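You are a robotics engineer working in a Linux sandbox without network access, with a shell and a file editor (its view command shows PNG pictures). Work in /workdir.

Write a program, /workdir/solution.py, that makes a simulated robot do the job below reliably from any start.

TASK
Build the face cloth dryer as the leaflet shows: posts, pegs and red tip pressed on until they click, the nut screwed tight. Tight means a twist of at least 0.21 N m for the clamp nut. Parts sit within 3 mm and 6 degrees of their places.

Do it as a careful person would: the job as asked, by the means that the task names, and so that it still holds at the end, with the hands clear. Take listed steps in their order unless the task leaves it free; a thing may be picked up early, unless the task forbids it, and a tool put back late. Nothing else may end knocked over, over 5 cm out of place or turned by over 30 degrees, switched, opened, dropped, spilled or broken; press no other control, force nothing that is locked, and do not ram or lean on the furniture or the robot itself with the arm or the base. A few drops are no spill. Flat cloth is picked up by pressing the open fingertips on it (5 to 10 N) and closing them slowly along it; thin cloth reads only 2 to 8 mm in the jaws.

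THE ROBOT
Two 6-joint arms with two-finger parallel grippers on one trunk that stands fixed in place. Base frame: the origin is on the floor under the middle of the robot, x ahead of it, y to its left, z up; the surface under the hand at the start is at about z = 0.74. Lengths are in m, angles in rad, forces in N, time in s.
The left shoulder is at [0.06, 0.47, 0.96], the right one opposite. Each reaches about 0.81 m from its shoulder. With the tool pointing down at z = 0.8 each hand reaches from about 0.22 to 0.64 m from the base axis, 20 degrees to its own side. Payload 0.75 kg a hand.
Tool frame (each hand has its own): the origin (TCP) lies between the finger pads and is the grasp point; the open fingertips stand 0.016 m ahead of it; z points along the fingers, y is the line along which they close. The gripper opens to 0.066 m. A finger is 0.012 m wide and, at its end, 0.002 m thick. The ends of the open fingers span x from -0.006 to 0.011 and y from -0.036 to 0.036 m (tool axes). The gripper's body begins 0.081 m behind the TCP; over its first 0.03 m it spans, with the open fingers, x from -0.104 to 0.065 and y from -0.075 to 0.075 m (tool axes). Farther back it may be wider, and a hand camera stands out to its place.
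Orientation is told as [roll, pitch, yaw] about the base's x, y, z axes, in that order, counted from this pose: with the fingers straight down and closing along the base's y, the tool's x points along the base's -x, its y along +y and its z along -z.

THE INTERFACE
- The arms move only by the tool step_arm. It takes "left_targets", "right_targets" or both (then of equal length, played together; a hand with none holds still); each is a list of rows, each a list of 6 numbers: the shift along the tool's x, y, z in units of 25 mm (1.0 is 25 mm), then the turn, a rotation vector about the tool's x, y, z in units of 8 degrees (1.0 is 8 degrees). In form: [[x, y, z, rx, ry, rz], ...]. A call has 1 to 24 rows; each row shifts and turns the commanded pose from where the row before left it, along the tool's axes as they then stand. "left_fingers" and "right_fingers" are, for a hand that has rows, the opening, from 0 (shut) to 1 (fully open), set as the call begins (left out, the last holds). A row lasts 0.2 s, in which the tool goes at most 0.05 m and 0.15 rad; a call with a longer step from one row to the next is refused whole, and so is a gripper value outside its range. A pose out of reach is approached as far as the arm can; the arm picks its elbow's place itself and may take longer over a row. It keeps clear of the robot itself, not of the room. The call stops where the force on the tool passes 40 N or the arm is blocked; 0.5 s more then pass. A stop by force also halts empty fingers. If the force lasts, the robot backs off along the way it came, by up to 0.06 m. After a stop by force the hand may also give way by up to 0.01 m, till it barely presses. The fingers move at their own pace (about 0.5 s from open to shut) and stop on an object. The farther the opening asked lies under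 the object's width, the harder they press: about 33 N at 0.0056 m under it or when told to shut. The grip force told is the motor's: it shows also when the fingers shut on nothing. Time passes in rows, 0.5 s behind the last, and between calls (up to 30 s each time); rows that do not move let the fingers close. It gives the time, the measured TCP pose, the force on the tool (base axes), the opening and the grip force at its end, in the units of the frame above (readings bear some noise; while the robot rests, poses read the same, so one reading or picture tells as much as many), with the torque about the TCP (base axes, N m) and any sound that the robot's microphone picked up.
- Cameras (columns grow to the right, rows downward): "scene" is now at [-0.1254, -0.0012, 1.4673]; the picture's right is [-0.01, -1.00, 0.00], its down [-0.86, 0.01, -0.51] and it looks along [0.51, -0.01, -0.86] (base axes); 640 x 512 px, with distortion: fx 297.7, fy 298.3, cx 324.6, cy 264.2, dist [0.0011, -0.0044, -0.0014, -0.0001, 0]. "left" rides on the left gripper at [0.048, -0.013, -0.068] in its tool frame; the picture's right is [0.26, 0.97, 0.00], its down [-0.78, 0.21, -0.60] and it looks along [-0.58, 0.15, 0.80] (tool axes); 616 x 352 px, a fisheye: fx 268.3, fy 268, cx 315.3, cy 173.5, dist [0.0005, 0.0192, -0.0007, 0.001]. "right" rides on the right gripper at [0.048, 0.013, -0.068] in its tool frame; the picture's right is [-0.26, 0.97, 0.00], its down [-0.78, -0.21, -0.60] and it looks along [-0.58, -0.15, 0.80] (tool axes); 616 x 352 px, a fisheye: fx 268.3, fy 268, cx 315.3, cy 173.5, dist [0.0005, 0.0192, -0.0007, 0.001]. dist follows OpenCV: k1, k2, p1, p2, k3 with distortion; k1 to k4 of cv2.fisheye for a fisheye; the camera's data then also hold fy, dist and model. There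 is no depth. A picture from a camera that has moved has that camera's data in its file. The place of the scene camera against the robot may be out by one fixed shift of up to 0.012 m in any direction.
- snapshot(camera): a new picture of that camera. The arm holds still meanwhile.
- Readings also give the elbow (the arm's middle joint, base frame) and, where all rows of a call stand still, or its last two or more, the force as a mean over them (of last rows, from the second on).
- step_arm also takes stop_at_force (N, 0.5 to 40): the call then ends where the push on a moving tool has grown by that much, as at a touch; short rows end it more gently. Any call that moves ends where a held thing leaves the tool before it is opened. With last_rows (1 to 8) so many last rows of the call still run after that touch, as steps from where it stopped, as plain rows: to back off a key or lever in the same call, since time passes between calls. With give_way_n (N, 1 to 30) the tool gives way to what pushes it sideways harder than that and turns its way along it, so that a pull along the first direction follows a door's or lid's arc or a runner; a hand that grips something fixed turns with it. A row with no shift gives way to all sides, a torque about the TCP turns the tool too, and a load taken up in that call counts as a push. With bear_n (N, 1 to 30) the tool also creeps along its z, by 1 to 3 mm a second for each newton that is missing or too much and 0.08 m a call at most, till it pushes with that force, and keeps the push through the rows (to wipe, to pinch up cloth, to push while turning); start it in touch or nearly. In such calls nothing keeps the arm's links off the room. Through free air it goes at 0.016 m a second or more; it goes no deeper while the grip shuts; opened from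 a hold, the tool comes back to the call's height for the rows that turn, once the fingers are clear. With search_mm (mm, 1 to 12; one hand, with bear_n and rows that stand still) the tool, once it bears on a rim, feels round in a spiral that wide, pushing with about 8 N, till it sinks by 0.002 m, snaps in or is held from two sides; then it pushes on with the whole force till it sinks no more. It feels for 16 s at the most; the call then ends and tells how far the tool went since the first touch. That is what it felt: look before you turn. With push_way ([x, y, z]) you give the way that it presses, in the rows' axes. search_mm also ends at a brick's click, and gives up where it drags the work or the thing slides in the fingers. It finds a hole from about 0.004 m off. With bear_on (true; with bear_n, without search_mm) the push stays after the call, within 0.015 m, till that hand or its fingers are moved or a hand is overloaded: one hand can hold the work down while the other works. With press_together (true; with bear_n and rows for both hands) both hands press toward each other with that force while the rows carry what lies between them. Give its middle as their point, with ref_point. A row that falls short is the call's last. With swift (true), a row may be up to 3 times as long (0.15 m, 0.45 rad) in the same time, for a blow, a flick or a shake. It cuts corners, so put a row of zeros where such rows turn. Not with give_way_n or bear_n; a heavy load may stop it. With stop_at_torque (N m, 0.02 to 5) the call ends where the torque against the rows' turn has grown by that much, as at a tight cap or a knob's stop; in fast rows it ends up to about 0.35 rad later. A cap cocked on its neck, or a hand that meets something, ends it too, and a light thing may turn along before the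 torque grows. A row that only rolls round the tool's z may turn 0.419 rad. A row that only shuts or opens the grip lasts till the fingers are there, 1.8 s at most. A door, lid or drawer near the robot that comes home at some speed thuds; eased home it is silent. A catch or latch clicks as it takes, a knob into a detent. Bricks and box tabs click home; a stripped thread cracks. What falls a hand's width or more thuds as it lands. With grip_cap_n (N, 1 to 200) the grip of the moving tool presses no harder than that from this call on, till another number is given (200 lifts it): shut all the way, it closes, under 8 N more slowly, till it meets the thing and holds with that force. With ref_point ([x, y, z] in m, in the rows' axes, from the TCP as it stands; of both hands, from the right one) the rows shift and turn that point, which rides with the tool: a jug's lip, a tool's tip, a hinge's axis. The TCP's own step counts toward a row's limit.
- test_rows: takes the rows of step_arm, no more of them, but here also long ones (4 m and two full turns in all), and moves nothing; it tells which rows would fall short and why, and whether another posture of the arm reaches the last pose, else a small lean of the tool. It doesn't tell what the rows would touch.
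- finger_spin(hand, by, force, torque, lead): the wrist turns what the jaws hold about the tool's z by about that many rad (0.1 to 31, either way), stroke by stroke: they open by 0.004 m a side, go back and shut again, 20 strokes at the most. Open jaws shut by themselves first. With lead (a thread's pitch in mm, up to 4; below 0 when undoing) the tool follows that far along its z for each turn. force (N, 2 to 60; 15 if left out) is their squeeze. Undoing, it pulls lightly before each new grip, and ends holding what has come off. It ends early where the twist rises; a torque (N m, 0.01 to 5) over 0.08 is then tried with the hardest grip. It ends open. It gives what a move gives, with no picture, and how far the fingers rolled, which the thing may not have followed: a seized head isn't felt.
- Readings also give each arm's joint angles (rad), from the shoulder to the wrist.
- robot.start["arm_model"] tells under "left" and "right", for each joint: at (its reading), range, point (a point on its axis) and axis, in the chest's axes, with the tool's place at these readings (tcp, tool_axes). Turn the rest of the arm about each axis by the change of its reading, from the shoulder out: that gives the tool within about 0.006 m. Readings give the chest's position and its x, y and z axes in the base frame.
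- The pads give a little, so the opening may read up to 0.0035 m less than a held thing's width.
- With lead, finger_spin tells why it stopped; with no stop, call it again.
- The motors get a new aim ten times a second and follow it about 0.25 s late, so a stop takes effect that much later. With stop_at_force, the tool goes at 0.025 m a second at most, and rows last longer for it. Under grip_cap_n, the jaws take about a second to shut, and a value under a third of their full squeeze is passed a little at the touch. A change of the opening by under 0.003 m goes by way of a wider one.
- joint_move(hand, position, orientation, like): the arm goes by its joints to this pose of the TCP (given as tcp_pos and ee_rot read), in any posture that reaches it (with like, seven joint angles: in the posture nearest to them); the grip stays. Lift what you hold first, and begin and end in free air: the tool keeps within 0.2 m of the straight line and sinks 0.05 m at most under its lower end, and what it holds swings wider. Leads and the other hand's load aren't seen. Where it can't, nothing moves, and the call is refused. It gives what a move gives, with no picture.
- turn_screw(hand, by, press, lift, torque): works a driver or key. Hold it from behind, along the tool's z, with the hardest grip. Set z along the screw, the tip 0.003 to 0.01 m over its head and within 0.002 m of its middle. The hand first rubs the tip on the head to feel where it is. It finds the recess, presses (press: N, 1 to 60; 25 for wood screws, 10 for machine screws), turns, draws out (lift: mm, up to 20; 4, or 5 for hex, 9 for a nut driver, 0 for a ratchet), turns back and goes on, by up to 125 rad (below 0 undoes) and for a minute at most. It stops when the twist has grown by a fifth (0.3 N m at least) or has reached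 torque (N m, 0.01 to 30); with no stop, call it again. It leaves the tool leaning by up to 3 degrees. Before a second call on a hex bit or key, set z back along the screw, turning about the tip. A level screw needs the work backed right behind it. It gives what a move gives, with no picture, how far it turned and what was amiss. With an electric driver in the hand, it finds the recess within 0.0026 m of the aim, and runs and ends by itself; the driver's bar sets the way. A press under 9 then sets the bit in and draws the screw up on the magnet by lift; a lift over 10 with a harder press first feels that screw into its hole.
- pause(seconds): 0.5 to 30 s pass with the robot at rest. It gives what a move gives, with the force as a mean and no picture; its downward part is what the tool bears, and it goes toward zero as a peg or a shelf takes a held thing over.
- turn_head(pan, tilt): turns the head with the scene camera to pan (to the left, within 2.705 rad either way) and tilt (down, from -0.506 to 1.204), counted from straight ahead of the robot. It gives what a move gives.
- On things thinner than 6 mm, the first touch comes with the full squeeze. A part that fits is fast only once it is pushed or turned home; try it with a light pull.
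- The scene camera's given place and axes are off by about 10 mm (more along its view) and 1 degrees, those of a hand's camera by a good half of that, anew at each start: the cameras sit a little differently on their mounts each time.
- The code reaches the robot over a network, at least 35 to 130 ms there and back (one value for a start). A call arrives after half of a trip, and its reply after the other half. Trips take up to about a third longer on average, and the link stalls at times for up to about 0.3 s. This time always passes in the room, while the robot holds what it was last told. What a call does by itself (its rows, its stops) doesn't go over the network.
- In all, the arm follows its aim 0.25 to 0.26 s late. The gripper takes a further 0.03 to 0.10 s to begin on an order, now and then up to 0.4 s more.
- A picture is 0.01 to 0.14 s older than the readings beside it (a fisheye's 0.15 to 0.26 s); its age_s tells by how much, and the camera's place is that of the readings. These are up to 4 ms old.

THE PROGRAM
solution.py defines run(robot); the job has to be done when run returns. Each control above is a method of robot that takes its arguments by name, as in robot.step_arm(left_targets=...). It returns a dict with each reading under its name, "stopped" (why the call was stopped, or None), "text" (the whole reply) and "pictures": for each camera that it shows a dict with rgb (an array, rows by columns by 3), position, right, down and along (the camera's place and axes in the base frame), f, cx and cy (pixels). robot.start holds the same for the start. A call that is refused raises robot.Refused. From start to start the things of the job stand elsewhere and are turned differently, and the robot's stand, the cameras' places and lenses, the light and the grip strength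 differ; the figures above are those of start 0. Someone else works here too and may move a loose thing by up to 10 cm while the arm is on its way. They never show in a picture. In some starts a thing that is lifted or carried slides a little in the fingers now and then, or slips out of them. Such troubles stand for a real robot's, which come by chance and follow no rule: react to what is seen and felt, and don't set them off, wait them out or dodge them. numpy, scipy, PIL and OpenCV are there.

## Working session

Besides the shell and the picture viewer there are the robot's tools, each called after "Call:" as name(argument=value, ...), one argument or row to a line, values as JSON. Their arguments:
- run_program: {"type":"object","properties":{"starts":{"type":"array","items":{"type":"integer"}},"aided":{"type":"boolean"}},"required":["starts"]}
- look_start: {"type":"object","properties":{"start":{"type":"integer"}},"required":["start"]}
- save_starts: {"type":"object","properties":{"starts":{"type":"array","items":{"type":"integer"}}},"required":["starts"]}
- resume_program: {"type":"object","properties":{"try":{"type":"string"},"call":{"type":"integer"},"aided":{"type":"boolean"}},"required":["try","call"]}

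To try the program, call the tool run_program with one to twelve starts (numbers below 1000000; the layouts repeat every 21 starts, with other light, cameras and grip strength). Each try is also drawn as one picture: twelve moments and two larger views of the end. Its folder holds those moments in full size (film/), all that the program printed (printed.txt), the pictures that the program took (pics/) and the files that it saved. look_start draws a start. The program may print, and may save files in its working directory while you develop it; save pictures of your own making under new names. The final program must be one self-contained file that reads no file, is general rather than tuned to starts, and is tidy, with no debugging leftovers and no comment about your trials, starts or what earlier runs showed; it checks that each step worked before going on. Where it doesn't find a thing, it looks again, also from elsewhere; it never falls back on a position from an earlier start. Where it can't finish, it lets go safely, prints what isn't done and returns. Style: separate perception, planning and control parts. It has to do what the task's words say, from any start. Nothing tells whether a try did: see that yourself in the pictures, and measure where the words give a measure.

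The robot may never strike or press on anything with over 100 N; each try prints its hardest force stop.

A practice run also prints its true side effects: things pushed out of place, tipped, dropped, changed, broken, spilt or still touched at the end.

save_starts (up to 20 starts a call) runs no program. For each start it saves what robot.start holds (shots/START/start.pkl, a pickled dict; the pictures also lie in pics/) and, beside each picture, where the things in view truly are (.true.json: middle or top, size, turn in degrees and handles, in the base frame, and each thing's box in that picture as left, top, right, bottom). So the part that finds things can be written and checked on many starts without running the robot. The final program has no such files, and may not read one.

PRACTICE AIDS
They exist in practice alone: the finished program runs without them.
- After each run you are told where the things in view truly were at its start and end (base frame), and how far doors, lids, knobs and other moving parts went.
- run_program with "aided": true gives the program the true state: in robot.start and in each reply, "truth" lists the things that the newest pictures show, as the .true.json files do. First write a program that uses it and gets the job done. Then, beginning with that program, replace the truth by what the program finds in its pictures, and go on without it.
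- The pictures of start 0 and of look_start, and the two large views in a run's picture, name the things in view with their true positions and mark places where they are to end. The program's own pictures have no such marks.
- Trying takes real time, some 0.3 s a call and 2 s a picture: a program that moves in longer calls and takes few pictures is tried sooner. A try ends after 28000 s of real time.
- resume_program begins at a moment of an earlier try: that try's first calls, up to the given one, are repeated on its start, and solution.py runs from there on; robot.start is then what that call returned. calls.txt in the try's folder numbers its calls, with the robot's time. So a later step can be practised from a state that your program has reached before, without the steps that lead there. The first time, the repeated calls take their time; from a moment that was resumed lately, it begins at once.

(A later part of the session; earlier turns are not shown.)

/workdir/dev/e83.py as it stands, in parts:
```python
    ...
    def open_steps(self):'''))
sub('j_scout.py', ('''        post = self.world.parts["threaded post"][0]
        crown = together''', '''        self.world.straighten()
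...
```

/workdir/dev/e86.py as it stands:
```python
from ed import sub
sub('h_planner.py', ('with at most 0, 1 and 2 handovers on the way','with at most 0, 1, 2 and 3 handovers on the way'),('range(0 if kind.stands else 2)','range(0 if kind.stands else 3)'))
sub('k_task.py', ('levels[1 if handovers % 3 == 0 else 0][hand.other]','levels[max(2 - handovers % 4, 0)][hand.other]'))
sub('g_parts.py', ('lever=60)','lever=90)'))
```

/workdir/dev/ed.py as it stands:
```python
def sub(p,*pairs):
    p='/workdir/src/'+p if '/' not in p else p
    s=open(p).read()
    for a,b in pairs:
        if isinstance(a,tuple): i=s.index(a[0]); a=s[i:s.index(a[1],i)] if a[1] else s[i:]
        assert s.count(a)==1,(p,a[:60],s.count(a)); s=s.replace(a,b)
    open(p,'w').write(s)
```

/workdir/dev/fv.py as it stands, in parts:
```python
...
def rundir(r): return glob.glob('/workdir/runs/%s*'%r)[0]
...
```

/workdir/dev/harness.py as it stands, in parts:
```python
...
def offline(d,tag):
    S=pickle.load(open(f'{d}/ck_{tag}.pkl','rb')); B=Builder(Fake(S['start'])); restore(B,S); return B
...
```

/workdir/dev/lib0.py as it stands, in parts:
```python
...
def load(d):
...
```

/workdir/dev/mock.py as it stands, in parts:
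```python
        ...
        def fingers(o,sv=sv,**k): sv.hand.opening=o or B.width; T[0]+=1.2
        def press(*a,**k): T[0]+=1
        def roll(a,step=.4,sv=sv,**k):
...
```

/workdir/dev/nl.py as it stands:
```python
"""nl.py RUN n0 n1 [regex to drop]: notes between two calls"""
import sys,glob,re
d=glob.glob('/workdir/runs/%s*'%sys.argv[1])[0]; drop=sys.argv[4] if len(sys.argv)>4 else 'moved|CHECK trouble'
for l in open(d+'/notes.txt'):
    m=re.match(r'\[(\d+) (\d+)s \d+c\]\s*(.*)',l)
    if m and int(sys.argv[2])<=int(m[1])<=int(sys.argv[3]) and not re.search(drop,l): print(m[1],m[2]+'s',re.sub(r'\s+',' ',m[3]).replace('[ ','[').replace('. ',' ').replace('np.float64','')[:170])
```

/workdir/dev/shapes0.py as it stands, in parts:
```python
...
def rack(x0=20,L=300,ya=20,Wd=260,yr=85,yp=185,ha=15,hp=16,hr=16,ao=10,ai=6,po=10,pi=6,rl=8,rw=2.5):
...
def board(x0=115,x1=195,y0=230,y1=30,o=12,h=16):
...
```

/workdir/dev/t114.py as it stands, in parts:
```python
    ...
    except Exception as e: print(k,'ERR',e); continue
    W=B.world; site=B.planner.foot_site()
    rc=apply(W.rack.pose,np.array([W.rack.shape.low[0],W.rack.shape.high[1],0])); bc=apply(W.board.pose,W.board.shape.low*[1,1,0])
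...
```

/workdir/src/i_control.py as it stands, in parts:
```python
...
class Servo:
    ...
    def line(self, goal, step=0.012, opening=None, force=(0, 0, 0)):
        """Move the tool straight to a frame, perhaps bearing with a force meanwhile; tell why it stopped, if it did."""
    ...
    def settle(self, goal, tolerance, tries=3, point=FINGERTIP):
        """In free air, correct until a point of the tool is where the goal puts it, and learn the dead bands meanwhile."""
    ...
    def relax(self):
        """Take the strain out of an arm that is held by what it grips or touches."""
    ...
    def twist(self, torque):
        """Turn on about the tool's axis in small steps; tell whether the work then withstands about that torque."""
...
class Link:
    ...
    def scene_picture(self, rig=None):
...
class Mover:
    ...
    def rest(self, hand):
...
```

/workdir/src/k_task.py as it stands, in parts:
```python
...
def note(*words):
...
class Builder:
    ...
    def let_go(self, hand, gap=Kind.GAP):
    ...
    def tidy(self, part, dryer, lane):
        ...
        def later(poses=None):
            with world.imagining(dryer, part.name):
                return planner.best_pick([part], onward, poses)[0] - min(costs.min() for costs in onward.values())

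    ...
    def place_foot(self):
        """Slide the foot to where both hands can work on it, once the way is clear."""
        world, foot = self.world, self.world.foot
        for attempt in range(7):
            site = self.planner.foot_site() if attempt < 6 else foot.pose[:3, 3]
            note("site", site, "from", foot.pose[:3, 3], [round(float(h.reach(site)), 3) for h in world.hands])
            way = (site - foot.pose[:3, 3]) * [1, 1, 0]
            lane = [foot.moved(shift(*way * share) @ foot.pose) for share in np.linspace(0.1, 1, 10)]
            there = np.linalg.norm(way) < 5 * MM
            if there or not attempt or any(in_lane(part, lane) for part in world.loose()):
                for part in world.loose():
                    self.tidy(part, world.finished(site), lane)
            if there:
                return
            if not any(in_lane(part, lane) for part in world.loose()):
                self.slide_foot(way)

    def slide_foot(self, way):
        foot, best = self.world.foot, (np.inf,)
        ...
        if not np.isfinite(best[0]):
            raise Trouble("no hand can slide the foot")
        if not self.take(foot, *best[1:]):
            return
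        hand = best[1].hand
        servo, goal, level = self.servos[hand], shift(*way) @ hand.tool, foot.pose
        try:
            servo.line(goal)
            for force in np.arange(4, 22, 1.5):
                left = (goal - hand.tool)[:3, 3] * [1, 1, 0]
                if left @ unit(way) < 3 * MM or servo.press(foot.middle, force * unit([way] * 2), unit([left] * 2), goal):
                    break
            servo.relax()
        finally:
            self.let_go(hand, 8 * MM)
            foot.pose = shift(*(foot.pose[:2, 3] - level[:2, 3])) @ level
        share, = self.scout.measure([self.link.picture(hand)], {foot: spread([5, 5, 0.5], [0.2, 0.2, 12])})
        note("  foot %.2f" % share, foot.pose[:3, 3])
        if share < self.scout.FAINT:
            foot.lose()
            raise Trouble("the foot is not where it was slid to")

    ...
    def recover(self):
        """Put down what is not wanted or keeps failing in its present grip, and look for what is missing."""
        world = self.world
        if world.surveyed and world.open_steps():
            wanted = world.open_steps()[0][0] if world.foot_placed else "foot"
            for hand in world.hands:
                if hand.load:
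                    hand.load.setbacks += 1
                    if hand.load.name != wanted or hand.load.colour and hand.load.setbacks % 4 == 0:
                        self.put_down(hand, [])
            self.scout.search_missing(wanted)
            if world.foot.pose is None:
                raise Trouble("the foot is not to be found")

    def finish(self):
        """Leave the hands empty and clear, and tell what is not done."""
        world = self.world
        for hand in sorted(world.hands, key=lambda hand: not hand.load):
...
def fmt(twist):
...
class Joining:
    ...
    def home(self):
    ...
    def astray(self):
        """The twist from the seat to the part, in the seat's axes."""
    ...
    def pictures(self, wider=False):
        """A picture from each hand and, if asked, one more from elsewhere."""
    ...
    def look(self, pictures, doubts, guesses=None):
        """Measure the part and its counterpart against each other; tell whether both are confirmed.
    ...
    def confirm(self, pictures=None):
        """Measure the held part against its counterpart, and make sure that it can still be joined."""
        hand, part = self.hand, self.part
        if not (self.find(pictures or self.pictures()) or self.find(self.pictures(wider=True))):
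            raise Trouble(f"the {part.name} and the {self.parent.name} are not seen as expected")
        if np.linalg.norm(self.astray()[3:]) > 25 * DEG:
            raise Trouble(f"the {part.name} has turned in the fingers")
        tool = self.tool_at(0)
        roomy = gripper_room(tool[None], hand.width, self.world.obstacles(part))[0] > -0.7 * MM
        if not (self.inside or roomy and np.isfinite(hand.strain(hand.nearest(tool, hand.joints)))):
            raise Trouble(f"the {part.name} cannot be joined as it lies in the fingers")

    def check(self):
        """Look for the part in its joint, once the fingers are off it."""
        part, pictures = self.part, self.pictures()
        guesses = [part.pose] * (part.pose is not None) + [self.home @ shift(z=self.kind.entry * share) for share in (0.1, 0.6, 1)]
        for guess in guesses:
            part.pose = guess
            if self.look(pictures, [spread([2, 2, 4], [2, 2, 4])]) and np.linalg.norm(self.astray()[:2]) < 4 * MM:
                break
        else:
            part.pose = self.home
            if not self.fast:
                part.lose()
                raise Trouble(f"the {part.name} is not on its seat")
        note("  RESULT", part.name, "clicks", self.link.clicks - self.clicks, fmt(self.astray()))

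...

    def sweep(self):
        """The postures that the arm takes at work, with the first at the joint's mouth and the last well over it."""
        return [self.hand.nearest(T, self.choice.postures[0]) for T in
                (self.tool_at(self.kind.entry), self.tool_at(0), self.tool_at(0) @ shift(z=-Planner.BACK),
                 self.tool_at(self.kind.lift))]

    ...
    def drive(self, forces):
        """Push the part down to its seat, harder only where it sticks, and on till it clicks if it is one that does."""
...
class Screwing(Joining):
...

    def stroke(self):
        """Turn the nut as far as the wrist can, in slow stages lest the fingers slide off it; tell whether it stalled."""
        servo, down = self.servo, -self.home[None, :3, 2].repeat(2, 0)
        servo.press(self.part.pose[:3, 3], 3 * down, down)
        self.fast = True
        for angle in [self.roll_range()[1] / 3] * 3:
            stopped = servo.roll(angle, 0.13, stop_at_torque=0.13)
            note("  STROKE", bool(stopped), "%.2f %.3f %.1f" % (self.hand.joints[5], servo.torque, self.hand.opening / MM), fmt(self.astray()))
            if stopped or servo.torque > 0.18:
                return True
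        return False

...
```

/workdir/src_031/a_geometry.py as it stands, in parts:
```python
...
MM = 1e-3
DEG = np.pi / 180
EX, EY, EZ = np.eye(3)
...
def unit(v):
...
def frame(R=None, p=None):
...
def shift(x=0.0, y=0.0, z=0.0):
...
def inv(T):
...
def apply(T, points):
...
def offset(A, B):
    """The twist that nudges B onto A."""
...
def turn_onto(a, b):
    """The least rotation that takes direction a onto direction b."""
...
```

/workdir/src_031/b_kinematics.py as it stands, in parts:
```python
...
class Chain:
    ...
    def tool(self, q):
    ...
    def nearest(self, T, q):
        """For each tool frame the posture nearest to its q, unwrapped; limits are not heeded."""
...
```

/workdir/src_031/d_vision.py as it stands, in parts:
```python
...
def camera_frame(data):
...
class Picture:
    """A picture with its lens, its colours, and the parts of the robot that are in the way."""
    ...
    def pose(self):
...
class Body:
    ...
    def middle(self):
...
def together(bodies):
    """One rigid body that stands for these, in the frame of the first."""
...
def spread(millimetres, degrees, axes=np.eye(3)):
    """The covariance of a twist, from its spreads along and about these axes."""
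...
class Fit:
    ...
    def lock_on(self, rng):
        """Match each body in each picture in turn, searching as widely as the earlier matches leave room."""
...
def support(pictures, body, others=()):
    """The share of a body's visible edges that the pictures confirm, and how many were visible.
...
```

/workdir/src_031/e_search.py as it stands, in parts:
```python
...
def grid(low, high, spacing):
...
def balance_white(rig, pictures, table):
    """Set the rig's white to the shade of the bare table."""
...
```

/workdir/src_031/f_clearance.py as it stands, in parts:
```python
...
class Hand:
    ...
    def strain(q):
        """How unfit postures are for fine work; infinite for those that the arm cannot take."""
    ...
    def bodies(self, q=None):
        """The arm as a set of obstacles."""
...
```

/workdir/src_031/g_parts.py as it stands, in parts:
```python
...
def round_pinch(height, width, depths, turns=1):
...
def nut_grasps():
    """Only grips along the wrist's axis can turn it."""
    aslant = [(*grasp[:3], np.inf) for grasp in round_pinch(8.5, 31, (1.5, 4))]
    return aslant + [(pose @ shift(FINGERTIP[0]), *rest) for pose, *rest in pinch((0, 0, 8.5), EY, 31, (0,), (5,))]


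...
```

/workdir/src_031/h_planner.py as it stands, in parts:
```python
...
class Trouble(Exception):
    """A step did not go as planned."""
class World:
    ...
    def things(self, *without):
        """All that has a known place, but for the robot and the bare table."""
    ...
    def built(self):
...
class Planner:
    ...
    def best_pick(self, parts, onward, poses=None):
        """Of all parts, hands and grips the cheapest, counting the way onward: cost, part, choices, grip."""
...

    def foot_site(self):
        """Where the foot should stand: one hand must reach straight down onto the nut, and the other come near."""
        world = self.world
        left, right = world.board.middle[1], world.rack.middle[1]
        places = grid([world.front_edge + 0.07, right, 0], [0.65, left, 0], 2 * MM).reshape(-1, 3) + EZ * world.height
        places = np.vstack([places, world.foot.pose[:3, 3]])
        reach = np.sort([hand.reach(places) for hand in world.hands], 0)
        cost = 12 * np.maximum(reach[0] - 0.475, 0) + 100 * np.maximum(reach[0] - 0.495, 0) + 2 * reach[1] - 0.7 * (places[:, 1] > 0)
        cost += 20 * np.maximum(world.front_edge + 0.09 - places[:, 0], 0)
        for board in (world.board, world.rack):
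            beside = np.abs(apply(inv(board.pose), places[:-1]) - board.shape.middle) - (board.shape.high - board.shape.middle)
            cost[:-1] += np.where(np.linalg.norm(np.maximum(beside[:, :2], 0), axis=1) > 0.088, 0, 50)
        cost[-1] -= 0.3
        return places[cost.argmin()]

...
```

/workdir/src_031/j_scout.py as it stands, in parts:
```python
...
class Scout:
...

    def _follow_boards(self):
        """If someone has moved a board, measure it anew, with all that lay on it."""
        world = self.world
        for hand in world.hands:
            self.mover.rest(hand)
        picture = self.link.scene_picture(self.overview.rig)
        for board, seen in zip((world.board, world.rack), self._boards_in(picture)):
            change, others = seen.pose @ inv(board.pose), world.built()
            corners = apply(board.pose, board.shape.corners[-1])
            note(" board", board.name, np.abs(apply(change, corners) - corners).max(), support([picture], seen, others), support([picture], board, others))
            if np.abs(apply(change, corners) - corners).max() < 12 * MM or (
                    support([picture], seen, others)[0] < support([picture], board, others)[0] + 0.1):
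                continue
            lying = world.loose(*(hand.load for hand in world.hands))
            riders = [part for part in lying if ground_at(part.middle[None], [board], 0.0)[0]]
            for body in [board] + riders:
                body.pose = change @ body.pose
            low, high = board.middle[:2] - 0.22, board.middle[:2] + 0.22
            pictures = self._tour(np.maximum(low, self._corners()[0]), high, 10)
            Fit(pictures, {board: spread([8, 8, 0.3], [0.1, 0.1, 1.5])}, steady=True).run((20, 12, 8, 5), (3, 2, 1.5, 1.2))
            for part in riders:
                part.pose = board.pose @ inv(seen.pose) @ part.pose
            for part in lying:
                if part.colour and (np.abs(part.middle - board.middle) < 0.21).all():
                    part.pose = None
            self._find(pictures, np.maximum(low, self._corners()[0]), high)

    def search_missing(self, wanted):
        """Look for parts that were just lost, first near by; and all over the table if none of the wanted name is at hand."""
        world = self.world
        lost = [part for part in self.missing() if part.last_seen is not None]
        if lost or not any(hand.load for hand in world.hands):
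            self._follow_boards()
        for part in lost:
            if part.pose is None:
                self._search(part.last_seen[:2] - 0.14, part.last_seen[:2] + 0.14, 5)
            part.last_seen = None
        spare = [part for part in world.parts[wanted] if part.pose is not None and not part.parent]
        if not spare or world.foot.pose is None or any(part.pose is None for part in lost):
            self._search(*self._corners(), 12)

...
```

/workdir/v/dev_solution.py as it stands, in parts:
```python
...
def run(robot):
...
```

View /workdir/v/a.png

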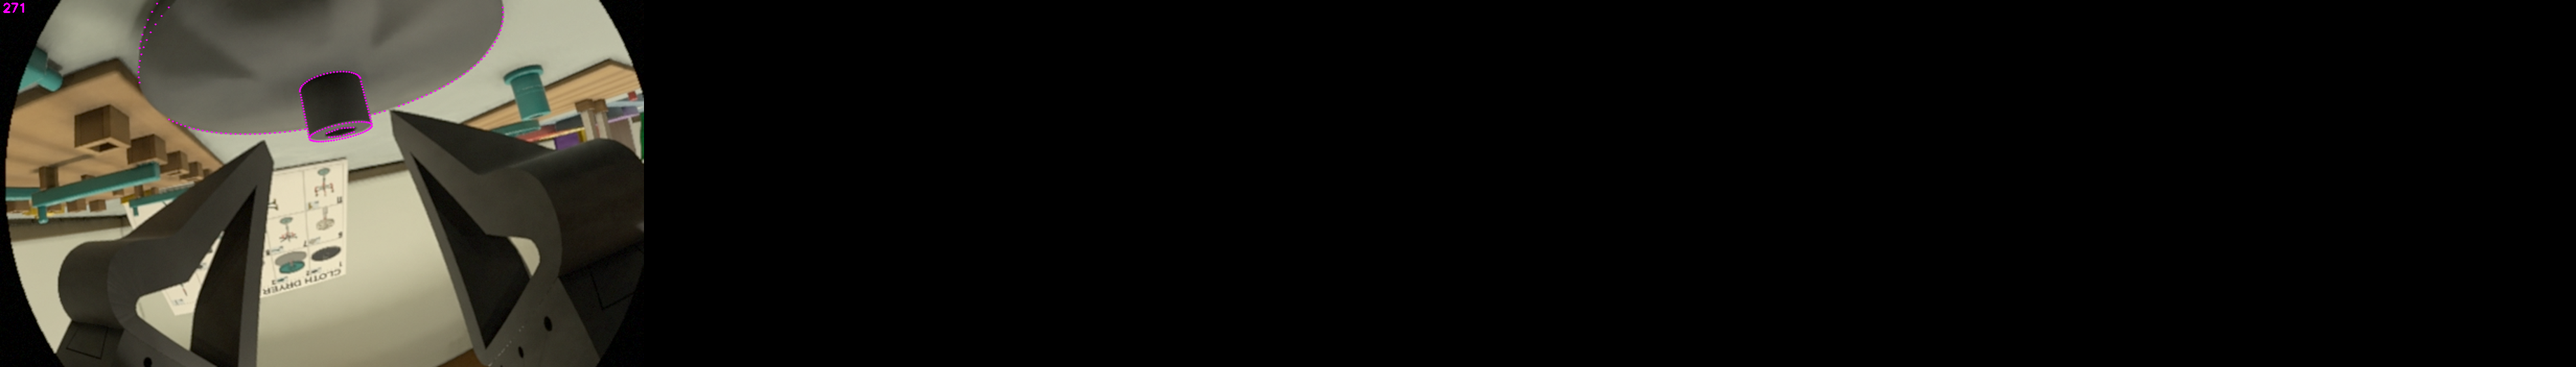

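```bash
cd /workdir/dev; grep -n "def turn_onto" -A8 ../src/a_geometry.py; cat > e1.py <<'EOF'
from ed import sub
sub('k_task.py',
(('    def sweep(self):\n        postures = super().sweep()','    def stroke(self):'),'''    def turning_posture(self, q, height, tip=EZ * FINGERTIP):
        """The posture near q with a point of the tool on the nut at a height: upright, or leaning as little as the reach demands."""
        hand, point = self.hand, apply(self.home, EZ * (height + 4.5 * MM))
        turn, outward = hand.rig.tool(q)[:3, :3], unit((point - hand.shoulder) * [1, 1, 0])
        tools = [frame(turn_onto(turn[:, 2], unit(lean * outward - self.home[:3, 2])) @ turn, point) for lean in np.arange(0, 0.5, 0.012)]
        postures = hand.nearest(np.array(tools) @ shift(*-tip), q)
        return postures[np.argmax(postures[:, 2] > 0.44)]

    def sweep(self):
        postures = super().sweep()
        turning = [self.turning_posture(postures[0], height) for height in (0, 25 * MM)]
        return postures[:1] + [q + [0, 0, 0, 0, 0, roll] for q in turning for roll in np.arange(8) * np.pi / 4] + postures[1:]

    def roll_range(self):
        """How far the wrist can roll back and on from where it is."""
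        rolls, q = np.arange(0, 3.0, 0.05), self.turning_posture(self.hand.joints, self.astray()[2] + 2 * MM)
        free = np.isfinite(self.hand.strain(np.c_[np.tile(q[:5] + [0, 0, 0, 0, 0.01], (len(rolls), 1)), rolls]))
        return np.array([-1, 1]) * rolls[free].max(initial=1.0) - q[5]

    def retake(self):
        """Each stroke begins with a grip of its own."""

    def regrip(self, firmly=False):
        """Let go, roll back, look, and take the nut again: lightly on the wrist's axis, or firmly in the middle of the pads."""
        hand, part, servo = self.hand, self.part, self.servo
        servo.relax()
        hand.load = None
        servo.fingers(hand.width + 16 * MM)
        servo.roll(self.roll_range()[0])
        if not any(self.look(self.pictures(wider), [spread([1, 1, 3], [1.5, 1.5, 1])]) for wider in (False, True)):
            raise Trouble("the nut is not seen on its thread")
        tip = FINGERTIP * [0.8 if firmly else 0.1, 0, 1]
        goal = hand.rig.tool(self.turning_posture(hand.joints, self.astray()[2], tip))
        if (np.abs(offset(goal, hand.tool)) > np.repeat([12 * MM, 6 * DEG], 3)).any():
            servo.line(goal)
        servo.settle(goal, np.array([0.8, 0.8, 1.3]) * MM, 4, tip)
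        servo.fingers(0, grip_cap_n=self.FULL_GRIP if firmly else self.LIGHT_GRIP)
        note("  regrip", fmt(offset(goal, hand.tool)), "%.1f lean %.1f" % (hand.opening / MM, np.arccos(-goal[2, 2]) / DEG))
        hand.load, hand.grip = part, inv(part.pose) @ hand.tool

'''),
(('''        if not self.fast:
            self.drive((4, 8))
        try:''','''            servo.relax()
        finally:
            hand.load = None'''),'''        if hand.load:
            self.drive((4, 8))
        try:
            for _ in range(18):
                self.regrip()
                if self.stroke() and self.astray()[2] < 5.5 * MM:
                    self.regrip(firmly=True)
                    self.done = servo.twist(self.TIGHT)
                if self.done:
                    break
'''),
(('''            for force in np.arange(4, 22, 1.5):''','''            servo.relax()
        finally:
            self.let_go(hand, 8 * MM)'''),'''            force, before = 5.0, np.inf
            for _ in range(25):
                left = (goal - hand.tool)[:3, 3] * [1, 1, 0]
                force, before = force + 1.5 * (left @ unit(way) > before - 1.5 * MM), left @ unit(way)
                tug = np.outer([force, force / 3], unit(left + 8 * MM * unit(way)))
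                note("  tug %.1f" % force, left)
                if before < 3 * MM or force > 24 or servo.press(foot.middle, tug, unit(tug), goal):
                    break
'''),
('''        for attempt in range(7):
            site = self.planner.foot_site() if attempt < 6 else foot.pose[:3, 3]''','''        slides = 0
        for attempt in range(8):
            site = self.planner.foot_site(0.3 + 0.2 * slides) if attempt < 7 else foot.pose[:3, 3]'''),
('''                self.slide_foot(way)
''','''                self.slide_foot(way)
                slides += 1
'''),
('''            raise Trouble(f"the {part.name} and the {self.parent.name} are not seen as expected")''',
'''            self.world.foot.doubts += 1
            raise Trouble(f"the {part.name} and the {self.parent.name} are not seen as expected")'''),
('''                return planner.best_pick([part], onward, poses)[0] - min(costs.min() for costs in onward.values())''',
'''                return planner.best_pick([part], onward, poses)[0] - min(*(costs.min() for costs in onward.values()), 9)'''))
sub('h_planner.py',
(('    def foot_site(self):','        for board in (world.board, world.rack):\n            beside'),'''    def foot_site(self, lenience):
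        """Where the foot should stand, or may stay: one hand must reach straight down onto the nut, and the other come near."""
        world = self.world
        left, right = world.board.middle[1], world.rack.middle[1]
        places = grid([world.front_edge + 0.055, right, 0], [0.65, left, 0], 2 * MM).reshape(-1, 3) + EZ * world.height
        places = np.vstack([places, world.foot.pose[:3, 3]])
        reach = np.sort([hand.reach(places) for hand in world.hands], 0)
        cost = np.maximum(reach[0, :, None] - [0.475, 0.495, 0.52], 0) @ [12, 60, 90] + 2 * reach[1] - 0.7 * (places[:, 1] > 0)
        cost += np.maximum(world.front_edge + [0.09, 0.07, 0.045] - places[:, :1], 0) @ [20, 50, 300]
'''),('cost[-1] -= 0.3','cost[-1] -= lenience'))
sub('g_parts.py',
(('''    """Only grips along the wrist's axis can turn it."""''','''    return aslant + '''),'''    """Only grips along the wrist's axis can turn it; at a pinch, the same hand may set it on a little aslant."""
    aslant = [(*grasp[:3], 2.5 if 0.9 < -grasp[0][2, 2] < 0.99 else np.inf) for grasp in round_pinch(8.5, 31, (1.5, 4))]
'''))
sub('j_scout.py',
('''    def _follow_boards(self):
        """If someone has moved a board, measure it anew, with all that lay on it."""
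        world = self.world
        for hand in world.hands:
            self.mover.rest(hand)
        picture = self.link.scene_picture(self.overview.rig)
''','''    def _follow_dryer(self, picture):
        """If the dryer has been shifted, measure it anew."""
        world, foot = self.world, self.world.foot
        dryer, others = together(world.built()), world.things(*world.built())
        before = support([picture], dryer, others)[0]
        Fit([picture], {dryer: spread([35, 35, 0.3], [0.1, 0.1, 12])}, others, steady=True).lock_on(self.rng)
        note(" dryer", fmt(offset(dryer.pose, foot.pose)), before, support([picture], dryer, others))
        if np.abs(dryer.pose - foot.pose)[:3, 3].max() > 5 * MM and support([picture], dryer, others)[0] > max(before + 0.12, self.SURE):
            change = dryer.pose @ inv(foot.pose)
            for part in dryer.members:
                part.pose = change @ part.pose
            world.foot_placed &= len(dryer.members) > 1

    def _follow_boards(self, picture):
        """If someone has moved a board, measure it anew, with all that lay on it."""
        world = self.world
'''),
('''        if lost or not any(hand.load for hand in world.hands):
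            self._follow_boards()
''','''        if lost or world.foot.doubts or not any(hand.load for hand in world.hands):
            for hand in world.hands:
                self.mover.rest(hand)
            picture = self.link.scene_picture(self.overview.rig)
            if world.foot.pose is not None:
                self._follow_dryer(picture)
                world.foot.doubts = 0
            self._follow_boards(picture)
'''))
EOF
python e1.py; sed -i 's/foot_site()/foot_site(0.3)/' t114.py mock.py fake.py; grep -n "foot_site\|_follow_boards\|tighten\|Screwing" *.py | cut -c1-150; python t114.py | cut -c1-150 | awk '{print $1,$(NF-7),$(NF-6),$(NF-5),$(NF-4),$(NF-2),$NF}'; grep -n "scene" ../runs/031_start22/calls.txt | tail; ls ../runs/031_start22/pics | grep scene
```

```text
105:def turn_onto(a, b):
106-    """The least rotation that takes direction a onto direction b."""
107-    axis = np.cross(a, b)
108-    if np.linalg.norm(axis) < 1e-9:
109-        axis = np.cross(a, np.eye(3)[np.argmin(np.abs(a))])
110-    return rot(unit(axis) * angle_between(a, b))
111-
112-
113-def regular(corners, radius, phase=0.0):
e1.py:71:            site = self.planner.foot_site() if attempt < 6 else foot.pose[:3, 3]''','''        slides = 0
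e1.py:73:            site = self.planner.foot_site(0.3 + 0.2 * slides) if attempt < 7 else foot.pose[:3, 3]'''),
e1.py:84:(('    def foot_site(self):','        for board in (world.board, world.rack):\n            beside'),'''    def foot_site(self, lenience):
e1.py:99:('''    def _follow_boards(self):
e1.py:118:    def _follow_boards(self, picture):
e1.py:123:            self._follow_boards()
e1.py:131:            self._follow_boards(picture)
e81.py:104:    def _follow_boards(self):
e81.py:135:            self._follow_boards()
e81.py:314:class Screwing(Joining):
e81.py:354:    def tighten(self):
e81.py:375:                if stopped and self.astray()[2] < 3 * MM and self.tighten():
fake.py:47:    tg=Screwing.tighten; Screwing.tighten=lambda s:tg(s) or True; B.scout.measure_crown=lambda p:together(W.above(W.parts["threaded post"][
mock.py:33:    B.scout.measure_crown=lambda p:None; core.Screwing.tighten=lambda s:True; core.Joining.pictures=lambda s,wider=False:[None]
pk.py:12:    B=offline('/workdir/v','w'+s); W=B.world; P=B.planner; site=P.foot_site(); im=top(B); foot=W.foot.pose; bad=[]
t110.py:4:    B=offline('/workdir/v','w'+s); W=B.world; site=B.planner.foot_site(); peg=W.parts['peg'][0]; k=peg.kind
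t111.py:5:    B=mocked(s); W=B.world; core.note=lambda *a:None; site=B.planner.foot_site(); W.foot.pose=shift(*site); part=W.parts[name][0]; k=part.ki
t114.py:9:    W=B.world; site=B.planner.foot_site(0.3)
t23.py:17:site=B.planner.foot_site(); print(site)
top.py:12:    site=B.planner.foot_site(); cv2.circle(im,tuple(px(site[None])[0].tolist()),int(.085*S),(0,0,255),1)
0 site [ 0.394 -0.132] 0.475 0.091
1 0.151] site [0.342 0.062] 0.495 0.081
2 0.152] site [0.343 0.063] 0.495 0.087
3 site [ 0.352 -0.096] 0.475 0.091
4 site [ 0.348 -0.092] 0.475 0.091
5 0.157] site [0.343 0.067] 0.493 0.091
6 0.192] site [0.348 0.093] 0.475 0.091
7 site [ 0.4 -0.139] 0.475 0.091
8 site [ 0.397 -0.136] 0.475 0.091
9 [ 0.343 -0.15 ] 0.427 0.091
10 site [ 0.446 -0.175] 0.486 0.089
11 site [ 0.392 -0.132] 0.474 0.091
12 site [ 0.437 -0.148] 0.495 0.081
13 0.168] site [0.353 0.081] 0.488 0.089
14 0.153] site [0.342 0.063] 0.495 0.083
15 site [ 0.394 -0.133] 0.475 0.091
16 site [ 0.399 -0.137] 0.475 0.091
17 0.151] site [0.34 0.062] 0.495 0.081
18 [ 0.363 -0.1 ] 0.479 0.106
19 site [ 0.424 -0.093] 0.525 0.055
['dryer arm', 'dryer arm', 'hub 'short 'post
000_scene.json
000_scene.png
008_scene.json
008_scene.png
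072_scene.json
072_scene.png
743_scene.json
743_scene.png
981_scene.json
981_scene.png
```

```bash
cd /workdir/dev; cat fv.py; cat fake.py; grep -n "!!" ../runs/031_start22/notes.txt | tail -15 | cut -c1-150
```

```text
"""usage: fv.py RUN n1 n2 ... [z=size] : draws the fits that ended at these call numbers"""
from harness import *
def fits(d):
    f=open(d+'/fits.pkl','rb'); out=[]
    while True:
        try: out.append(pickle.load(f))
        except EOFError: return out
def rundir(r): return glob.glob('/workdir/runs/%s*'%r)[0]
class Replay:
    def __init__(s,r):
        s.d=rundir(r); s.L=load(s.d); s.F=fits(s.d)
        ck=glob.glob(s.d+'/ck_*.pkl'); st=s.L[0][2]
        n0=int(open(s.d+'/n0').read()) if os.path.exists(s.d+'/n0') else int(open(s.d+'/notes.txt').read().split()[0][1:])
        s.n0=n0; s.B=Builder(Fake(pickle.load(open('/workdir/shots/0/start.pkl','rb'))))
        s.parts=[p for ps in s.B.world.parts.values() for p in ps]
    def call(s,n): return s.L[n-s.n0]
    def fit(s,n,when='after'):
        f=next(f for f in s.F if f['n']==n); restore(s.B,f[when]); H=s.B.world.hands; pics=[]
        for h,q,op,jit in f['pics']:
            m=n
            while H[h].name not in s.call(m)[2].get('pictures',{}): m-=1
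            p=Picture(s.call(m)[2]['pictures'][H[h].name],H[h].rig,q,op,H[h].other.bodies())
            if when=='after': p.jitter=jit
            pics.append(p)
        bodies=[s.parts[i] for i in f['doubts']]
        for k,i in enumerate(f['doubts']):
            if i in f.get('groups',{}):
                bodies[k]=together([s.parts[m] for m in f['groups'][i][0]])
                if when=='after': bodies[k].pose=f['groups'][i][1]
        return f,pics,bodies
if __name__=='__main__':
    R=Replay(sys.argv[1]); o=dict(a.split('=') for a in sys.argv[2:] if '=' in a); ims=[];lab=[]
    for n in [int(a) for a in sys.argv[2:] if '=' not in a]:
        f,pics,bodies=R.fit(n,'before' if o.get('redo') else o.get('when','after'))
        if o.get('redo'):
            old=[b.pose for b in bodies]; t=time.time(); r=R.B.scout.measure(pics,dict(zip(bodies,f['doubts'].values())),**f['k'])
            print(n,np.round(f['r'],2),np.round(r,2),*[np.round(offset(b.pose,T)/([MM]*3+[DEG]*3),1) for b,T in zip(bodies,old)],'%.1fs'%(time.time()-t))
        for p in pics:
            box='auto'
            if 'w' in o:
                c=p.project(apply(bodies[0].pose,np.array(eval(o.get('at','[0,0,0]')))*MM)[None])[0].astype(int); w=int(o['w'])//2
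                c=np.clip(c,w,p.size-w); box=(c[0]-w,c[1]-w,c[0]+w,c[1]+w)
            if o.get('full'): box=None
            ims.append(draw(p,[] if o.get('raw') else bodies,float(o.get('z',400)),box,gamma=float(o.get('g',.7)),others=R.B.world.things(*[m for b in bodies for m in b.members])+bodies)); lab.append(n)
    mosaic(ims,int(o.get('c',4)),'/workdir/v/a.png',lab)
"""fake.py RUN [few]: replays a logged survey, then drives the real control code on a crude contact-free robot"""
from harness import *
class Sim:
    class Refused(Exception): pass
    def __init__(s,d): s.L=load(d); s.start=s.L[0][2]; s.i=1; s.live=False; s.t=0; s.rng=np.random.default_rng(1); s.width=0; s.strokes=0
    def go_live(s,B):
        s.live=True; s.B=B; s.q={h.name:h.joints.copy() for h in B.world.hands}; s.aim={h.name:B.servos[h].aim.copy() for h in B.world.hands}; s.op={h.name:h.opening for h in B.world.hands}; s.H={h.name:h for h in B.world.hands}
        for h in B.world.hands: B.link.biases[h]=[np.zeros(3)]
    def band(s,h,q):
        sv=s.B.servos[s.H[h]]; return sv.dead_band(q)-sv.learnt+np.array([1,-2,3,1,-1,1])*1e-3
    def move(s,h,aim,noise):
        s.aim[h]=aim; d,u=s.band(h,s.q[h]); s.q[h]=np.clip(s.q[h],aim+noise-u,aim+noise-d)
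    def reply(s,**k):
        r=dict(stopped=None,text='',time=s.t); r.update(k)
        for h,H in s.H.items():
            T=H.rig.chain.tool(s.q[h]); r.update({h+'_tcp_pos':T[:3,3],h+'_ee_rot':Rotation.from_matrix(T[:3,:3]@UPRIGHT).as_euler('xyz'),h+'_opening':s.op[h],h+'_joint angles':np.insert(s.q[h]*mirror(h),2,0),h+'_wrist_torque':[0,0,0]})
        return r
    def __getattr__(s,name):
        def f(**k):
            if not s.live:
                n,_,r=s.L[s.i]; s.i+=1; assert n==name,(n,name); return r
            noise=s.rng.normal(size=6)*1.5e-3
            if name=='joint_move':
                h=k['hand']; s.t+=.8; s.move(h,np.delete(k['like'],2)*mirror(h),noise); return s.reply()
            h='left' if 'left_targets' in k else 'right'; rows=np.array(k[h+'_targets']); ch=s.H[h].rig.chain; stopped=None
            assert len(rows)<=24 and np.isfinite(rows).all()
            if 'stop_at_torque' in k:
                s.strokes+=1
                if s.strokes>2: rows=rows[:2]; stopped='torque'
            for r in rows:
                assert np.linalg.norm(r[:3])*.025<=.05 and np.linalg.norm(r[3:])*8*DEG<=(.15 if np.any(r[:5]) else .419),r
                s.move(h,ch.nearest(ch.tool(s.aim[h])@frame(rot(r[3:]*8*DEG),r[:3]*.025),s.aim[h]),noise)
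            if h+'_fingers' in k: s.op[h]=k[h+'_fingers']*.066 or s.width
            s.t+=.6+.2*len(rows); return s.reply(stopped=stopped,heard='snap' if len(rows)==12 and s.B.near_home() else None)
        return f
if __name__=='__main__':
    os.chdir('/tmp'); R=Sim(glob.glob('/workdir/runs/%s*'%sys.argv[1])[0]); B=Builder(R); W=B.world; out=open('/workdir/v/fake.txt','w',buffering=1)
    core.note=lambda *w:print('[%.0fs]'%R.t,*w,file=out); core.print=lambda *w:core.note('!!',*w); core.extra=lambda r:None
    B.scout._search=lambda *a:None; B.scout.survey(); W.surveyed=True; R.go_live(B); print('missing',[p.name for p in B.scout.missing()])
    core.support=lambda *a,**k:[.9]; scene=B.scout.overview; B.link.scene_picture=lambda rig:scene; B.link.picture=lambda h:None; Joining.pictures=lambda s,wider=False:[None]; B.scout.measure=lambda p,d,**k:[.9]*len(d)
    c=B.close_on
    def close_on(hand,part,g,w,*a): R.width=w; return c(hand,part,g,w,*a)
    B.close_on=close_on; J=[None]; i0=Joining.__init__
    def init(s,*a): i0(s,*a); J[0]=s
    Joining.__init__=init; B.near_home=lambda:J[0] and J[0].kind.clicks and J[0].astray()[2]<6*MM
    def check(s): s.part.pose=s.home
    tg=Screwing.tighten; Screwing.tighten=lambda s:tg(s) or True; B.scout.measure_crown=lambda p:together(W.above(W.parts["threaded post"][0]))
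    Joining.check=check; Joining.inside=True
    if len(sys.argv)>2:
        core.STEPS[5]=('arm','hub',STEPS[5][2][::3]); o=W.open_steps
        W.open_steps=lambda:[(n,q) for n,p in o() for q in [[x for x in p if n!='peg' or x[0].parent]] if q]
    B.PATIENCE=4; B.scout.search_missing('dish'); B.build(); print(R.t,[(n,len(p)) for n,p in W.open_steps()])
349:[680 1138s 157c] !! trying again: the nut cannot be joined as it lies in the fingers
351:[680 1138s 157c] !! trying again: the nut cannot be joined in this grip
353:[680 1138s 157c] !! trying again: the nut cannot be joined in this grip
355:[680 1138s 157c] !! trying again: the nut cannot be joined in this grip
419:[818 1343s 166c] !! the nut slipped out of the left hand
429:[835 1380s 167c] !! the nut slipped out of the left hand
438:[848 1401s 167c] !! the nut slipped out of the left hand
449:[862 1416s 169c] !! the fingers missed the nut
485:[888 1456s 175c] !! trying again: the red tip and the threaded post are not seen as expected
505:[897 1474s 179c] !! trying again: the red tip and the threaded post are not seen as expected
525:[905 1483s 184c] !! trying again: the red tip and the threaded post are not seen as expected
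545:[915 1502s 188c] !! trying again: the red tip and the threaded post are not seen as expected
570:[942 1550s 193c] !! trying again: the red tip and the threaded post are not seen as expected
571:[951 1571s 193c] !! not done: red tip (1 to go), peg (6 to go), the nut is not surely home
```

```bash
cd /workdir/dev; cat > t115.py <<'EOF'
"""_follow_dryer on logged scene pictures, from displaced priors"""
from fv import *
def scene_rig(d,L,B):
    first=[i for i,(n,k,r) in enumerate(L) if n=='snapshot' and k['camera']=='scene']
    data=L[first[0]][2]['pictures']['scene']; rig=Rig(camera_frame(data)); p=Picture(data,rig); balance_white(rig,[p],.74)
    S=offline(d,'survey').world
    Fit([p],{b:spread(.1,.01) for b in (S.board,S.rack)},rigs=[rig],steady=True).run((12,8,5,3),(2,1.5)); return rig,first
for r,tag,after in (('031_start22','trouble915',915),('031_start19','cover1',825),('031_start19','survey',150),('031_start33','survey',46)):
    d=rundir(r); L=load(d); rng=np.random.default_rng(1); B=offline(d,tag); rig,idx=scene_rig(d,L,B); i=next(i for i in idx if i>=after); W=B.world
    for h in W.hands: h.joints=h.rest
    P=Picture(L[i][2]['pictures']['scene'],rig,other_hands=[b for h in W.hands for b in h.bodies()]); base={p:p.pose for p in W.built()}; c=W.foot.pose[:3,3].copy()
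    core.note=lambda *a:None
    for k,dist in enumerate((0,.015,.03,.06,.1,.1,.1)):
        a=rng.uniform(0,6.3); ch=shift(*c+dist*np.array([np.cos(a),np.sin(a),0]))@frame(rz(rng.normal()*.2*(k>0)))@shift(*-c)
        for p,T in base.items(): p.pose=ch@T
        t=time.time(); B.scout._follow_dryer(P); print(r,tag,dist,fmt(offset(W.foot.pose,base[W.foot])),'%.2f'%support([P],together(W.built()),W.things(*W.built()))[0],'%.1fs'%(time.time()-t))
EOF
python t115.py
```

```text
031_start22 trouble915 0 [ 19.1   1.    0.   -0.   -0.  -10. ] 0.72 1.6s
031_start22 trouble915 0.015 [ 18.9   0.9   0.   -0.   -0.  -10.4] 0.72 1.0s
031_start22 trouble915 0.03 [19.9  1.   0.  -0.   0.  -8.7] 0.67 1.3s
031_start22 trouble915 0.06 [19.6  0.7  0.  -0.   0.  -7.9] 0.66 0.9s
031_start22 trouble915 0.1 [ 9.8 -1.6  0.   0.  -0.  -6.9] 0.50 0.9s
031_start22 trouble915 0.1 [19.3  0.5  0.  -0.   0.  -7.6] 0.65 1.2s
031_start22 trouble915 0.1 [17.4  5.6  0.   0.   0.  -8. ] 0.50 0.9s
031_start19 cover1 0 [0. 0. 0. 0. 0. 0.] 0.66 1.0s
031_start19 cover1 0.015 [-1.6  0.1  0.  -0.  -0.   0.2] 0.67 1.0s
031_start19 cover1 0.03 [ 0.8 -0.3  0.  -0.   0.   0.9] 0.68 1.2s
031_start19 cover1 0.06 [ 0.8 -0.3  0.  -0.   0.   0.9] 0.68 0.8s
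031_start19 cover1 0.1 [-7.2 -1.3 -0.   0.  -0.   2.6] 0.49 0.8s
031_start19 cover1 0.1 [ 0.6 -0.3  0.  -0.   0.   0.9] 0.68 1.4s
031_start19 cover1 0.1 [-1.7  0.7  0.  -0.   0.   0.5] 0.65 1.0s
031_start19 survey 0 [0. 0. 0. 0. 0. 0.] 0.87 0.1s
031_start19 survey 0.015 [  0.3   0.4  -0.   -0.    0.  -16.5] 0.87 0.1s
031_start19 survey 0.03 [ 0.3  0.4 -0.  -0.   0.   3.8] 0.88 0.1s
031_start19 survey 0.06 [ 0.3  0.4 -0.  -0.   0.   5.4] 0.87 0.1s
031_start19 survey 0.1 [ 0.1  0.4 -0.  -0.   0.   2.2] 0.88 0.1s
031_start19 survey 0.1 [ 0.3  0.4 -0.  -0.   0.   5. ] 0.87 0.1s
031_start19 survey 0.1 [ 0.2  0.5 -0.  -0.   0.  -2.9] 0.87 0.1s
031_start33 survey 0 [0. 0. 0. 0. 0. 0.] 0.93 0.1s
031_start33 survey 0.015 [ -0.2   0.6  -0.   -0.    0.  -13.6] 0.93 0.1s
031_start33 survey 0.03 [-0.3  0.6 -0.  -0.   0.   4.9] 0.93 0.1s
031_start33 survey 0.06 [-0.2  0.6 -0.   0.   0.   6.2] 0.93 0.1s
031_start33 survey 0.1 [-0.3  0.6 -0.  -0.   0.   3.4] 0.93 0.1s
031_start33 survey 0.1 [-0.2  0.6 -0.   0.   0.   6. ] 0.93 0.1s
031_start33 survey 0.1 [-0.3  0.7 -0.  -0.   0.  -1.3] 0.93 0.1s
```

```bash
cd /workdir/dev; cat > e1.py <<'EOF'
from ed import sub
sub('j_scout.py',('''        Fit([picture], {dryer: spread([35, 35, 0.3], [0.1, 0.1, 12])}, others, steady=True).lock_on(self.rng)
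''','''        for far in (35, 8):
            Fit([picture], {dryer: spread([far, far, 0.3], [0.1, 0.1, 10])}, others, steady=True).lock_on(self.rng)
'''))
EOF
python e1.py; python nl.py 031_start33 40 350 'moved|fits|push|hover|touch|joint|crown|board|CHECK' | cut -c1-170; python nl.py 031_start33 1100 3000 'moved|fits|push|hover|touch|joint|crown|board|CHECK|STROKE|regrip|twist|direct|meet|grip|snap' | cut -c1-170 | tail -50
```

```text
45 84s site [0.436 -0.148 0.74 ] from [0.585 -0.047 0.74 ] [0.723, 0.494]
45 84s tidy dish [0.695 0.285 0.757] later 2.0
48 120s look hub 0.84 [0.3 1.4 -0.2 0.1 0.4 0.3]
48 120s drag hub [0.713 0.137 0.766] [-0.09 0 0 ] [-0.546 1.128 0.876 1.1 0.446 -1.471]
52 125s pressed [0.5 -1.1 -2.2 1.2 0.2 -0.8]
53 129s dragged [-88.5 -1.9 -1.9 1.2 0.3 -1 ]
57 138s search ['hub'] [0.528 -0.003] [0.808 0.277]
71 171s tidy hub [0.625 0.135 0.767] later inf
74 178s look hub 0.93 [-0.2 0.5 -0.7 -0.1 0 -0 ]
81 185s grip hub left miss [1.8 -0.7 -0.2] width 26.2/28.0
88 194s tidy hub [0.652 0.15 0.766] later 1.8
88 194s tidy arm [0.54 -0.187 0.745] lane
90 201s look arm 0.78 [0.5 0.3 -0.4 1 -0.4 0 ]
95 207s grip arm right miss [0.9 0.6 -0.3] width 9.8/11.1
103 220s tidy arm [0.422 -0.155 0.746] lane
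107 227s look arm 0.79 [0.2 -0.6 -0.2 0.2 0.2 0.2]
111 232s grip arm right miss [1.2 0.4 0.1] width 9.8/11.1
119 244s tidy cover [0.521 0.142 0.757] later inf
119 244s ferry 0.56 + 0.01
123 252s look cover 0.79 [0.1 0.1 -0.3 -0.3 -0.6 0 ]
128 258s grip cover left miss [-0.4 -0.3 0.3] width 35.8/36.4
136 269s tidy cover [0.422 -0.105 0.749] lane
140 279s look cover 0.76 [-1.1 -0.9 -0.1 0.6 0.3 1 ]
146 286s grip cover right miss [2.4 0.4 0.3] width 37.0/36.4
154 298s tidy nut [0.49 0.414 0.748] later inf
154 298s ferry 0.20 + 0.00
156 310s look nut 0.81 [0.8 -0.2 -0.9 3 -0.3 1 ]
159 314s grip nut left miss [0.7 -0.7 -0.6] width 30.3/31.0
168 328s tidy nut [0.4 -0.074 0.747] lane
172 339s look nut 0.79 [-1 0.2 -0 -1.9 1.5 -1.9]
179 347s grip nut right miss [0.5 -0.1 -0.7] width 30.8/31.0
190 364s look peg 0.89 [0.3 -0.6 -0.4 0.4 1.5 0 ]
190 364s drag peg [0.748 -0.547 0.745] [-0.03 0 0 ] [-0.112 1.041 0.996 0.08 0.41 -0.48 ]
195 370s pressed [-1.1 -2.3 -0.4 -0.2 -0.3 0.2]
196 372s dragged [-37.8 -1.6 -10.9 0.1 1.1 0.5]
199 378s search ['peg'] [0.593 -0.657] [0.827 -0.407]
214 412s look peg 0.89 [0.8 -0.6 0.3 -0.3 1 -0.4]
214 412s drag peg [0.753 -0.547 0.745] [-0.039 -0.039 0 ] [-0.083 1.058 0.961 -0.008 0.427 0.086]
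217 416s pressed [-0.6 -0.8 -0.2 0.1 -0.3 0.2]
218 419s dragged [-46.9 -44.3 -10.9 0.4 1.1 -0.2]
221 424s search ['peg'] [0.594 -0.657] [0.827 -0.427]
236 456s look peg 0.84 [0.5 -0.1 -0.4 -0.2 1.6 -0.4]
236 456s drag peg [0.756 -0.548 0.745] [-0.039 -0.039 0 ] [-0.098 1.053 0.988 -0.037 0.37 0.235]
240 461s pressed [0.4 0.9 -0.3 -0 0.1 0.4]
241 464s dragged [-45.7 -38.5 -10.8 0.4 1.6 0.3]
244 470s search ['peg'] [0.597 -0.657] [0.827 -0.427]
258 502s look peg 0.88 [0.3 -0.1 -1.7 0.1 1.9 0.1]
258 502s drag peg [0.764 -0.549 0.744] [-0.055 0 0 ] [-0.101 1.079 0.946 -0.036 0.357 0.136]
263 508s pressed [-0.1 -1.5 0.2 -0.3 0.1 -0 ]
264 511s dragged [-61.7 -1.4 -10 0.1 1.4 0.1]
267 516s search ['peg'] [0.597 -0.657] [0.827 -0.409]
281 548s look peg 0.81 [0.6 -0.7 -1.4 -0.1 3.2 -0.3]
281 548s drag peg [0.768 -0.549 0.744] [-0.055 0 0 ] [-0.095 1.094 0.917 -0.024 0.373 0.594]
286 554s pressed [-0.5 -0.2 0.5 0 -0.3 -0.1]
287 557s dragged [-62.5 -0 -9.6 0.4 1.4 -0.3]
290 562s search ['peg'] [0.6 -0.657] [0.827 -0.409]
301 585s tidy peg [0.472 -0.219 0.747] lane
303 592s look peg 0.76 [0.7 0 0.1 -2.5 -1.3 0.3]
308 598s grip peg right miss [0.7 0.5 -0.7] width 10.1/11.0
319 613s look foot 0.91 [0.3 0.1 0.7 0.3 -0.6 -3.6]
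325 619s grip foot right miss [1.3 0.1 -0.8] width 29.9/29.2
331 628s foot 0.94 [0.441 -0.147 0.741]
331 628s site [0.436 -0.148 0.74 ] from [0.441 -0.147 0.741] [0.723, 0.494]
336 633s look foot 0.83 [-0.1 -0.6 -0.8 -0.3 0.6 0.5]
342 640s grip foot right miss [-1.2 -0.2 -1.7] width 29.9/29.2
348 645s foot 0.79 [0.438 -0.15 0.74 ]
348 645s site [0.438 -0.15 0.74 ] from [0.438 -0.15 0.74 ] [0.726, 0.495]
348 645s tidy dish [0.695 0.285 0.757] later 1.9
1412 2379s RESULT peg clicks 1 [-0 -0 -0.2 0.8 0.5 -1.2]
1412 2379s pick peg 2.44 right [[1.27, 0.24], [1.16, 0.24], [1.16, 0.24], [1.16, 0.24]]
1415 2390s look peg 0.78 [-0.4 -1 0.2 -0.2 -0.3 -0.9]
1470 2477s RESULT peg clicks 1 [0.1 0.4 -2.8 -1.1 -0.9 1.6]
1470 2477s pick peg 3.52 right [[1.08, 0.45], [1.08, 0.45], [1.08, 0.45], [1.08, 0.45]]
1476 2488s look peg 0.59 [-0.6 0.1 0.1 -1.3 -0.3 0.3]
1532 2575s RESULT peg clicks 1 [-0 0.1 -0.1 -0.5 0.3 -0 ]
1532 2575s pick peg inf None [[1.19, 3.09], [1.19, 2.26], [1.19, 2.26], [1.19, 2.26]]
1535 2582s look peg 0.88 [-0.1 -0.1 -1 -0.1 1.8 -0.2]
1535 2582s drag peg [0.79 -0.548 0.744] [-0.09 0 0 ] [-0.107 1.166 0.828 -0.028 0.281 -0.692]
1538 2587s pressed [-0.1 0.3 0.9 -0.3 -0.5 0.2]
1540 2593s dragged [-95.3 0.2 -9.2 -0.2 1 0.4]
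1547 2606s search ['peg'] [0.605 -0.657] [0.827 -0.408]
1559 2631s pick peg inf None [[1.19, 3.09], [1.19, 2.26], [1.19, 2.26], [1.19, 2.26]]
1562 2638s look peg 0.85 [0.8 0.6 -1.7 0.5 3.2 0.7]
1562 2638s drag peg [0.796 -0.548 0.744] [-0.09 0 0 ] [-0.093 1.147 0.935 0.113 0.079 0.331]
1566 2643s pressed [0.4 -0 1.7 0.1 -0.1 0 ]
1567 2648s step_arm ["right hand out of reach, approached as far as the arm can: row 19 (row 19: the arm can't take that pose from t"]
1567 2648s dragged [-42.6 -3.2 -8.2 0.1 3.4 -1 ]
1572 2655s search ['peg'] [0.611 -0.657] [0.827 -0.408]
1584 2679s pick peg inf None [[1.19, 3.09], [1.19, 2.26], [1.19, 2.26], [1.19, 2.26]]
1586 2685s look peg 0.82 [0.3 0.6 0.5 0.3 1.3 0 ]
1586 2685s drag peg [0.796 -0.548 0.745] [-0.09 0 0 ] [-0.093 1.159 0.888 0.021 0.153 0.218]
1591 2690s pressed [1.5 -0.5 0.5 0.2 -0.5 0.2]
1593 2698s dragged [-97.2 -1.3 -10.2 0.5 2.8 0 ]
1598 2709s search ['peg'] [0.611 -0.657] [0.827 -0.408]
1614 2736s pick peg inf None [[1.19, 3.09], [1.19, 2.26], [1.19, 2.26], [1.19, 2.26]]
1614 2736s !! trying again: there is no way to take the peg
1615 2736s pick peg inf None [[1.19, 3.09], [1.19, 2.26], [1.19, 2.26], [1.19, 2.26]]
1618 2743s look peg 0.92 [-0.1 0.2 0.3 0.4 2.5 0.7]
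1618 2743s drag peg [0.801 -0.548 0.745] [-0.09 0 0 ] [-0.092 1.175 0.888 -0.272 0.082 0.079]
1623 2750s pressed [-0.4 -1.9 0.4 -0.2 -0.3 -0.5]
1625 2756s dragged [-96.6 -1.2 -10.5 0.1 0.9 -0.2]
1629 2764s search ['peg'] [0.616 -0.657] [0.827 -0.408]
1641 2789s pick peg inf None [[1.19, 3.09], [1.19, 2.26], [1.19, 2.26], [1.19, 2.26]]
1643 2795s look peg 0.89 [0 0.8 0.3 0.1 1.9 0.6]
1643 2795s drag peg [0.801 -0.547 0.745] [-0.09 0 0 ] [-0.089 1.173 0.876 0.073 0.119 -0.386]
1648 2801s pressed [0.1 0.9 0.1 0.2 -0.4 0.2]
1649 2805s step_arm ["right hand out of reach, approached as far as the arm can: row 18 (row 18: the arm can't take that pose from t"]
1649 2805s dragged [-45 3.9 -6.8 1 2.1 0.7]
1654 2813s search ['peg'] [0.616 -0.657] [0.827 -0.407]
1671 2843s pick peg inf None [[1.19, 3.09], [1.19, 2.26], [1.19, 2.26], [1.19, 2.26]]
1673 2849s look peg 0.84 [1.8 -1.8 -0.3 0.3 1.2 -0 ]
1673 2849s drag peg [0.802 -0.549 0.745] [-0.09 0 0 ] [-0.097 1.178 0.855 -0.093 0.152 0.423]
1677 2854s pressed [-0.8 -0.8 -0 0 -0.7 -0.6]
1679 2861s dragged [-98.5 4 -9.9 0 3.8 -1.4]
1683 2872s search ['peg'] [0.617 -0.657] [0.827 -0.409]
1698 2900s pick peg inf None [[1.19, 3.09], [1.19, 2.26], [1.19, 2.26], [1.19, 2.26]]
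1698 2900s !! trying again: there is no way to take the peg
1699 2900s HALT time
```

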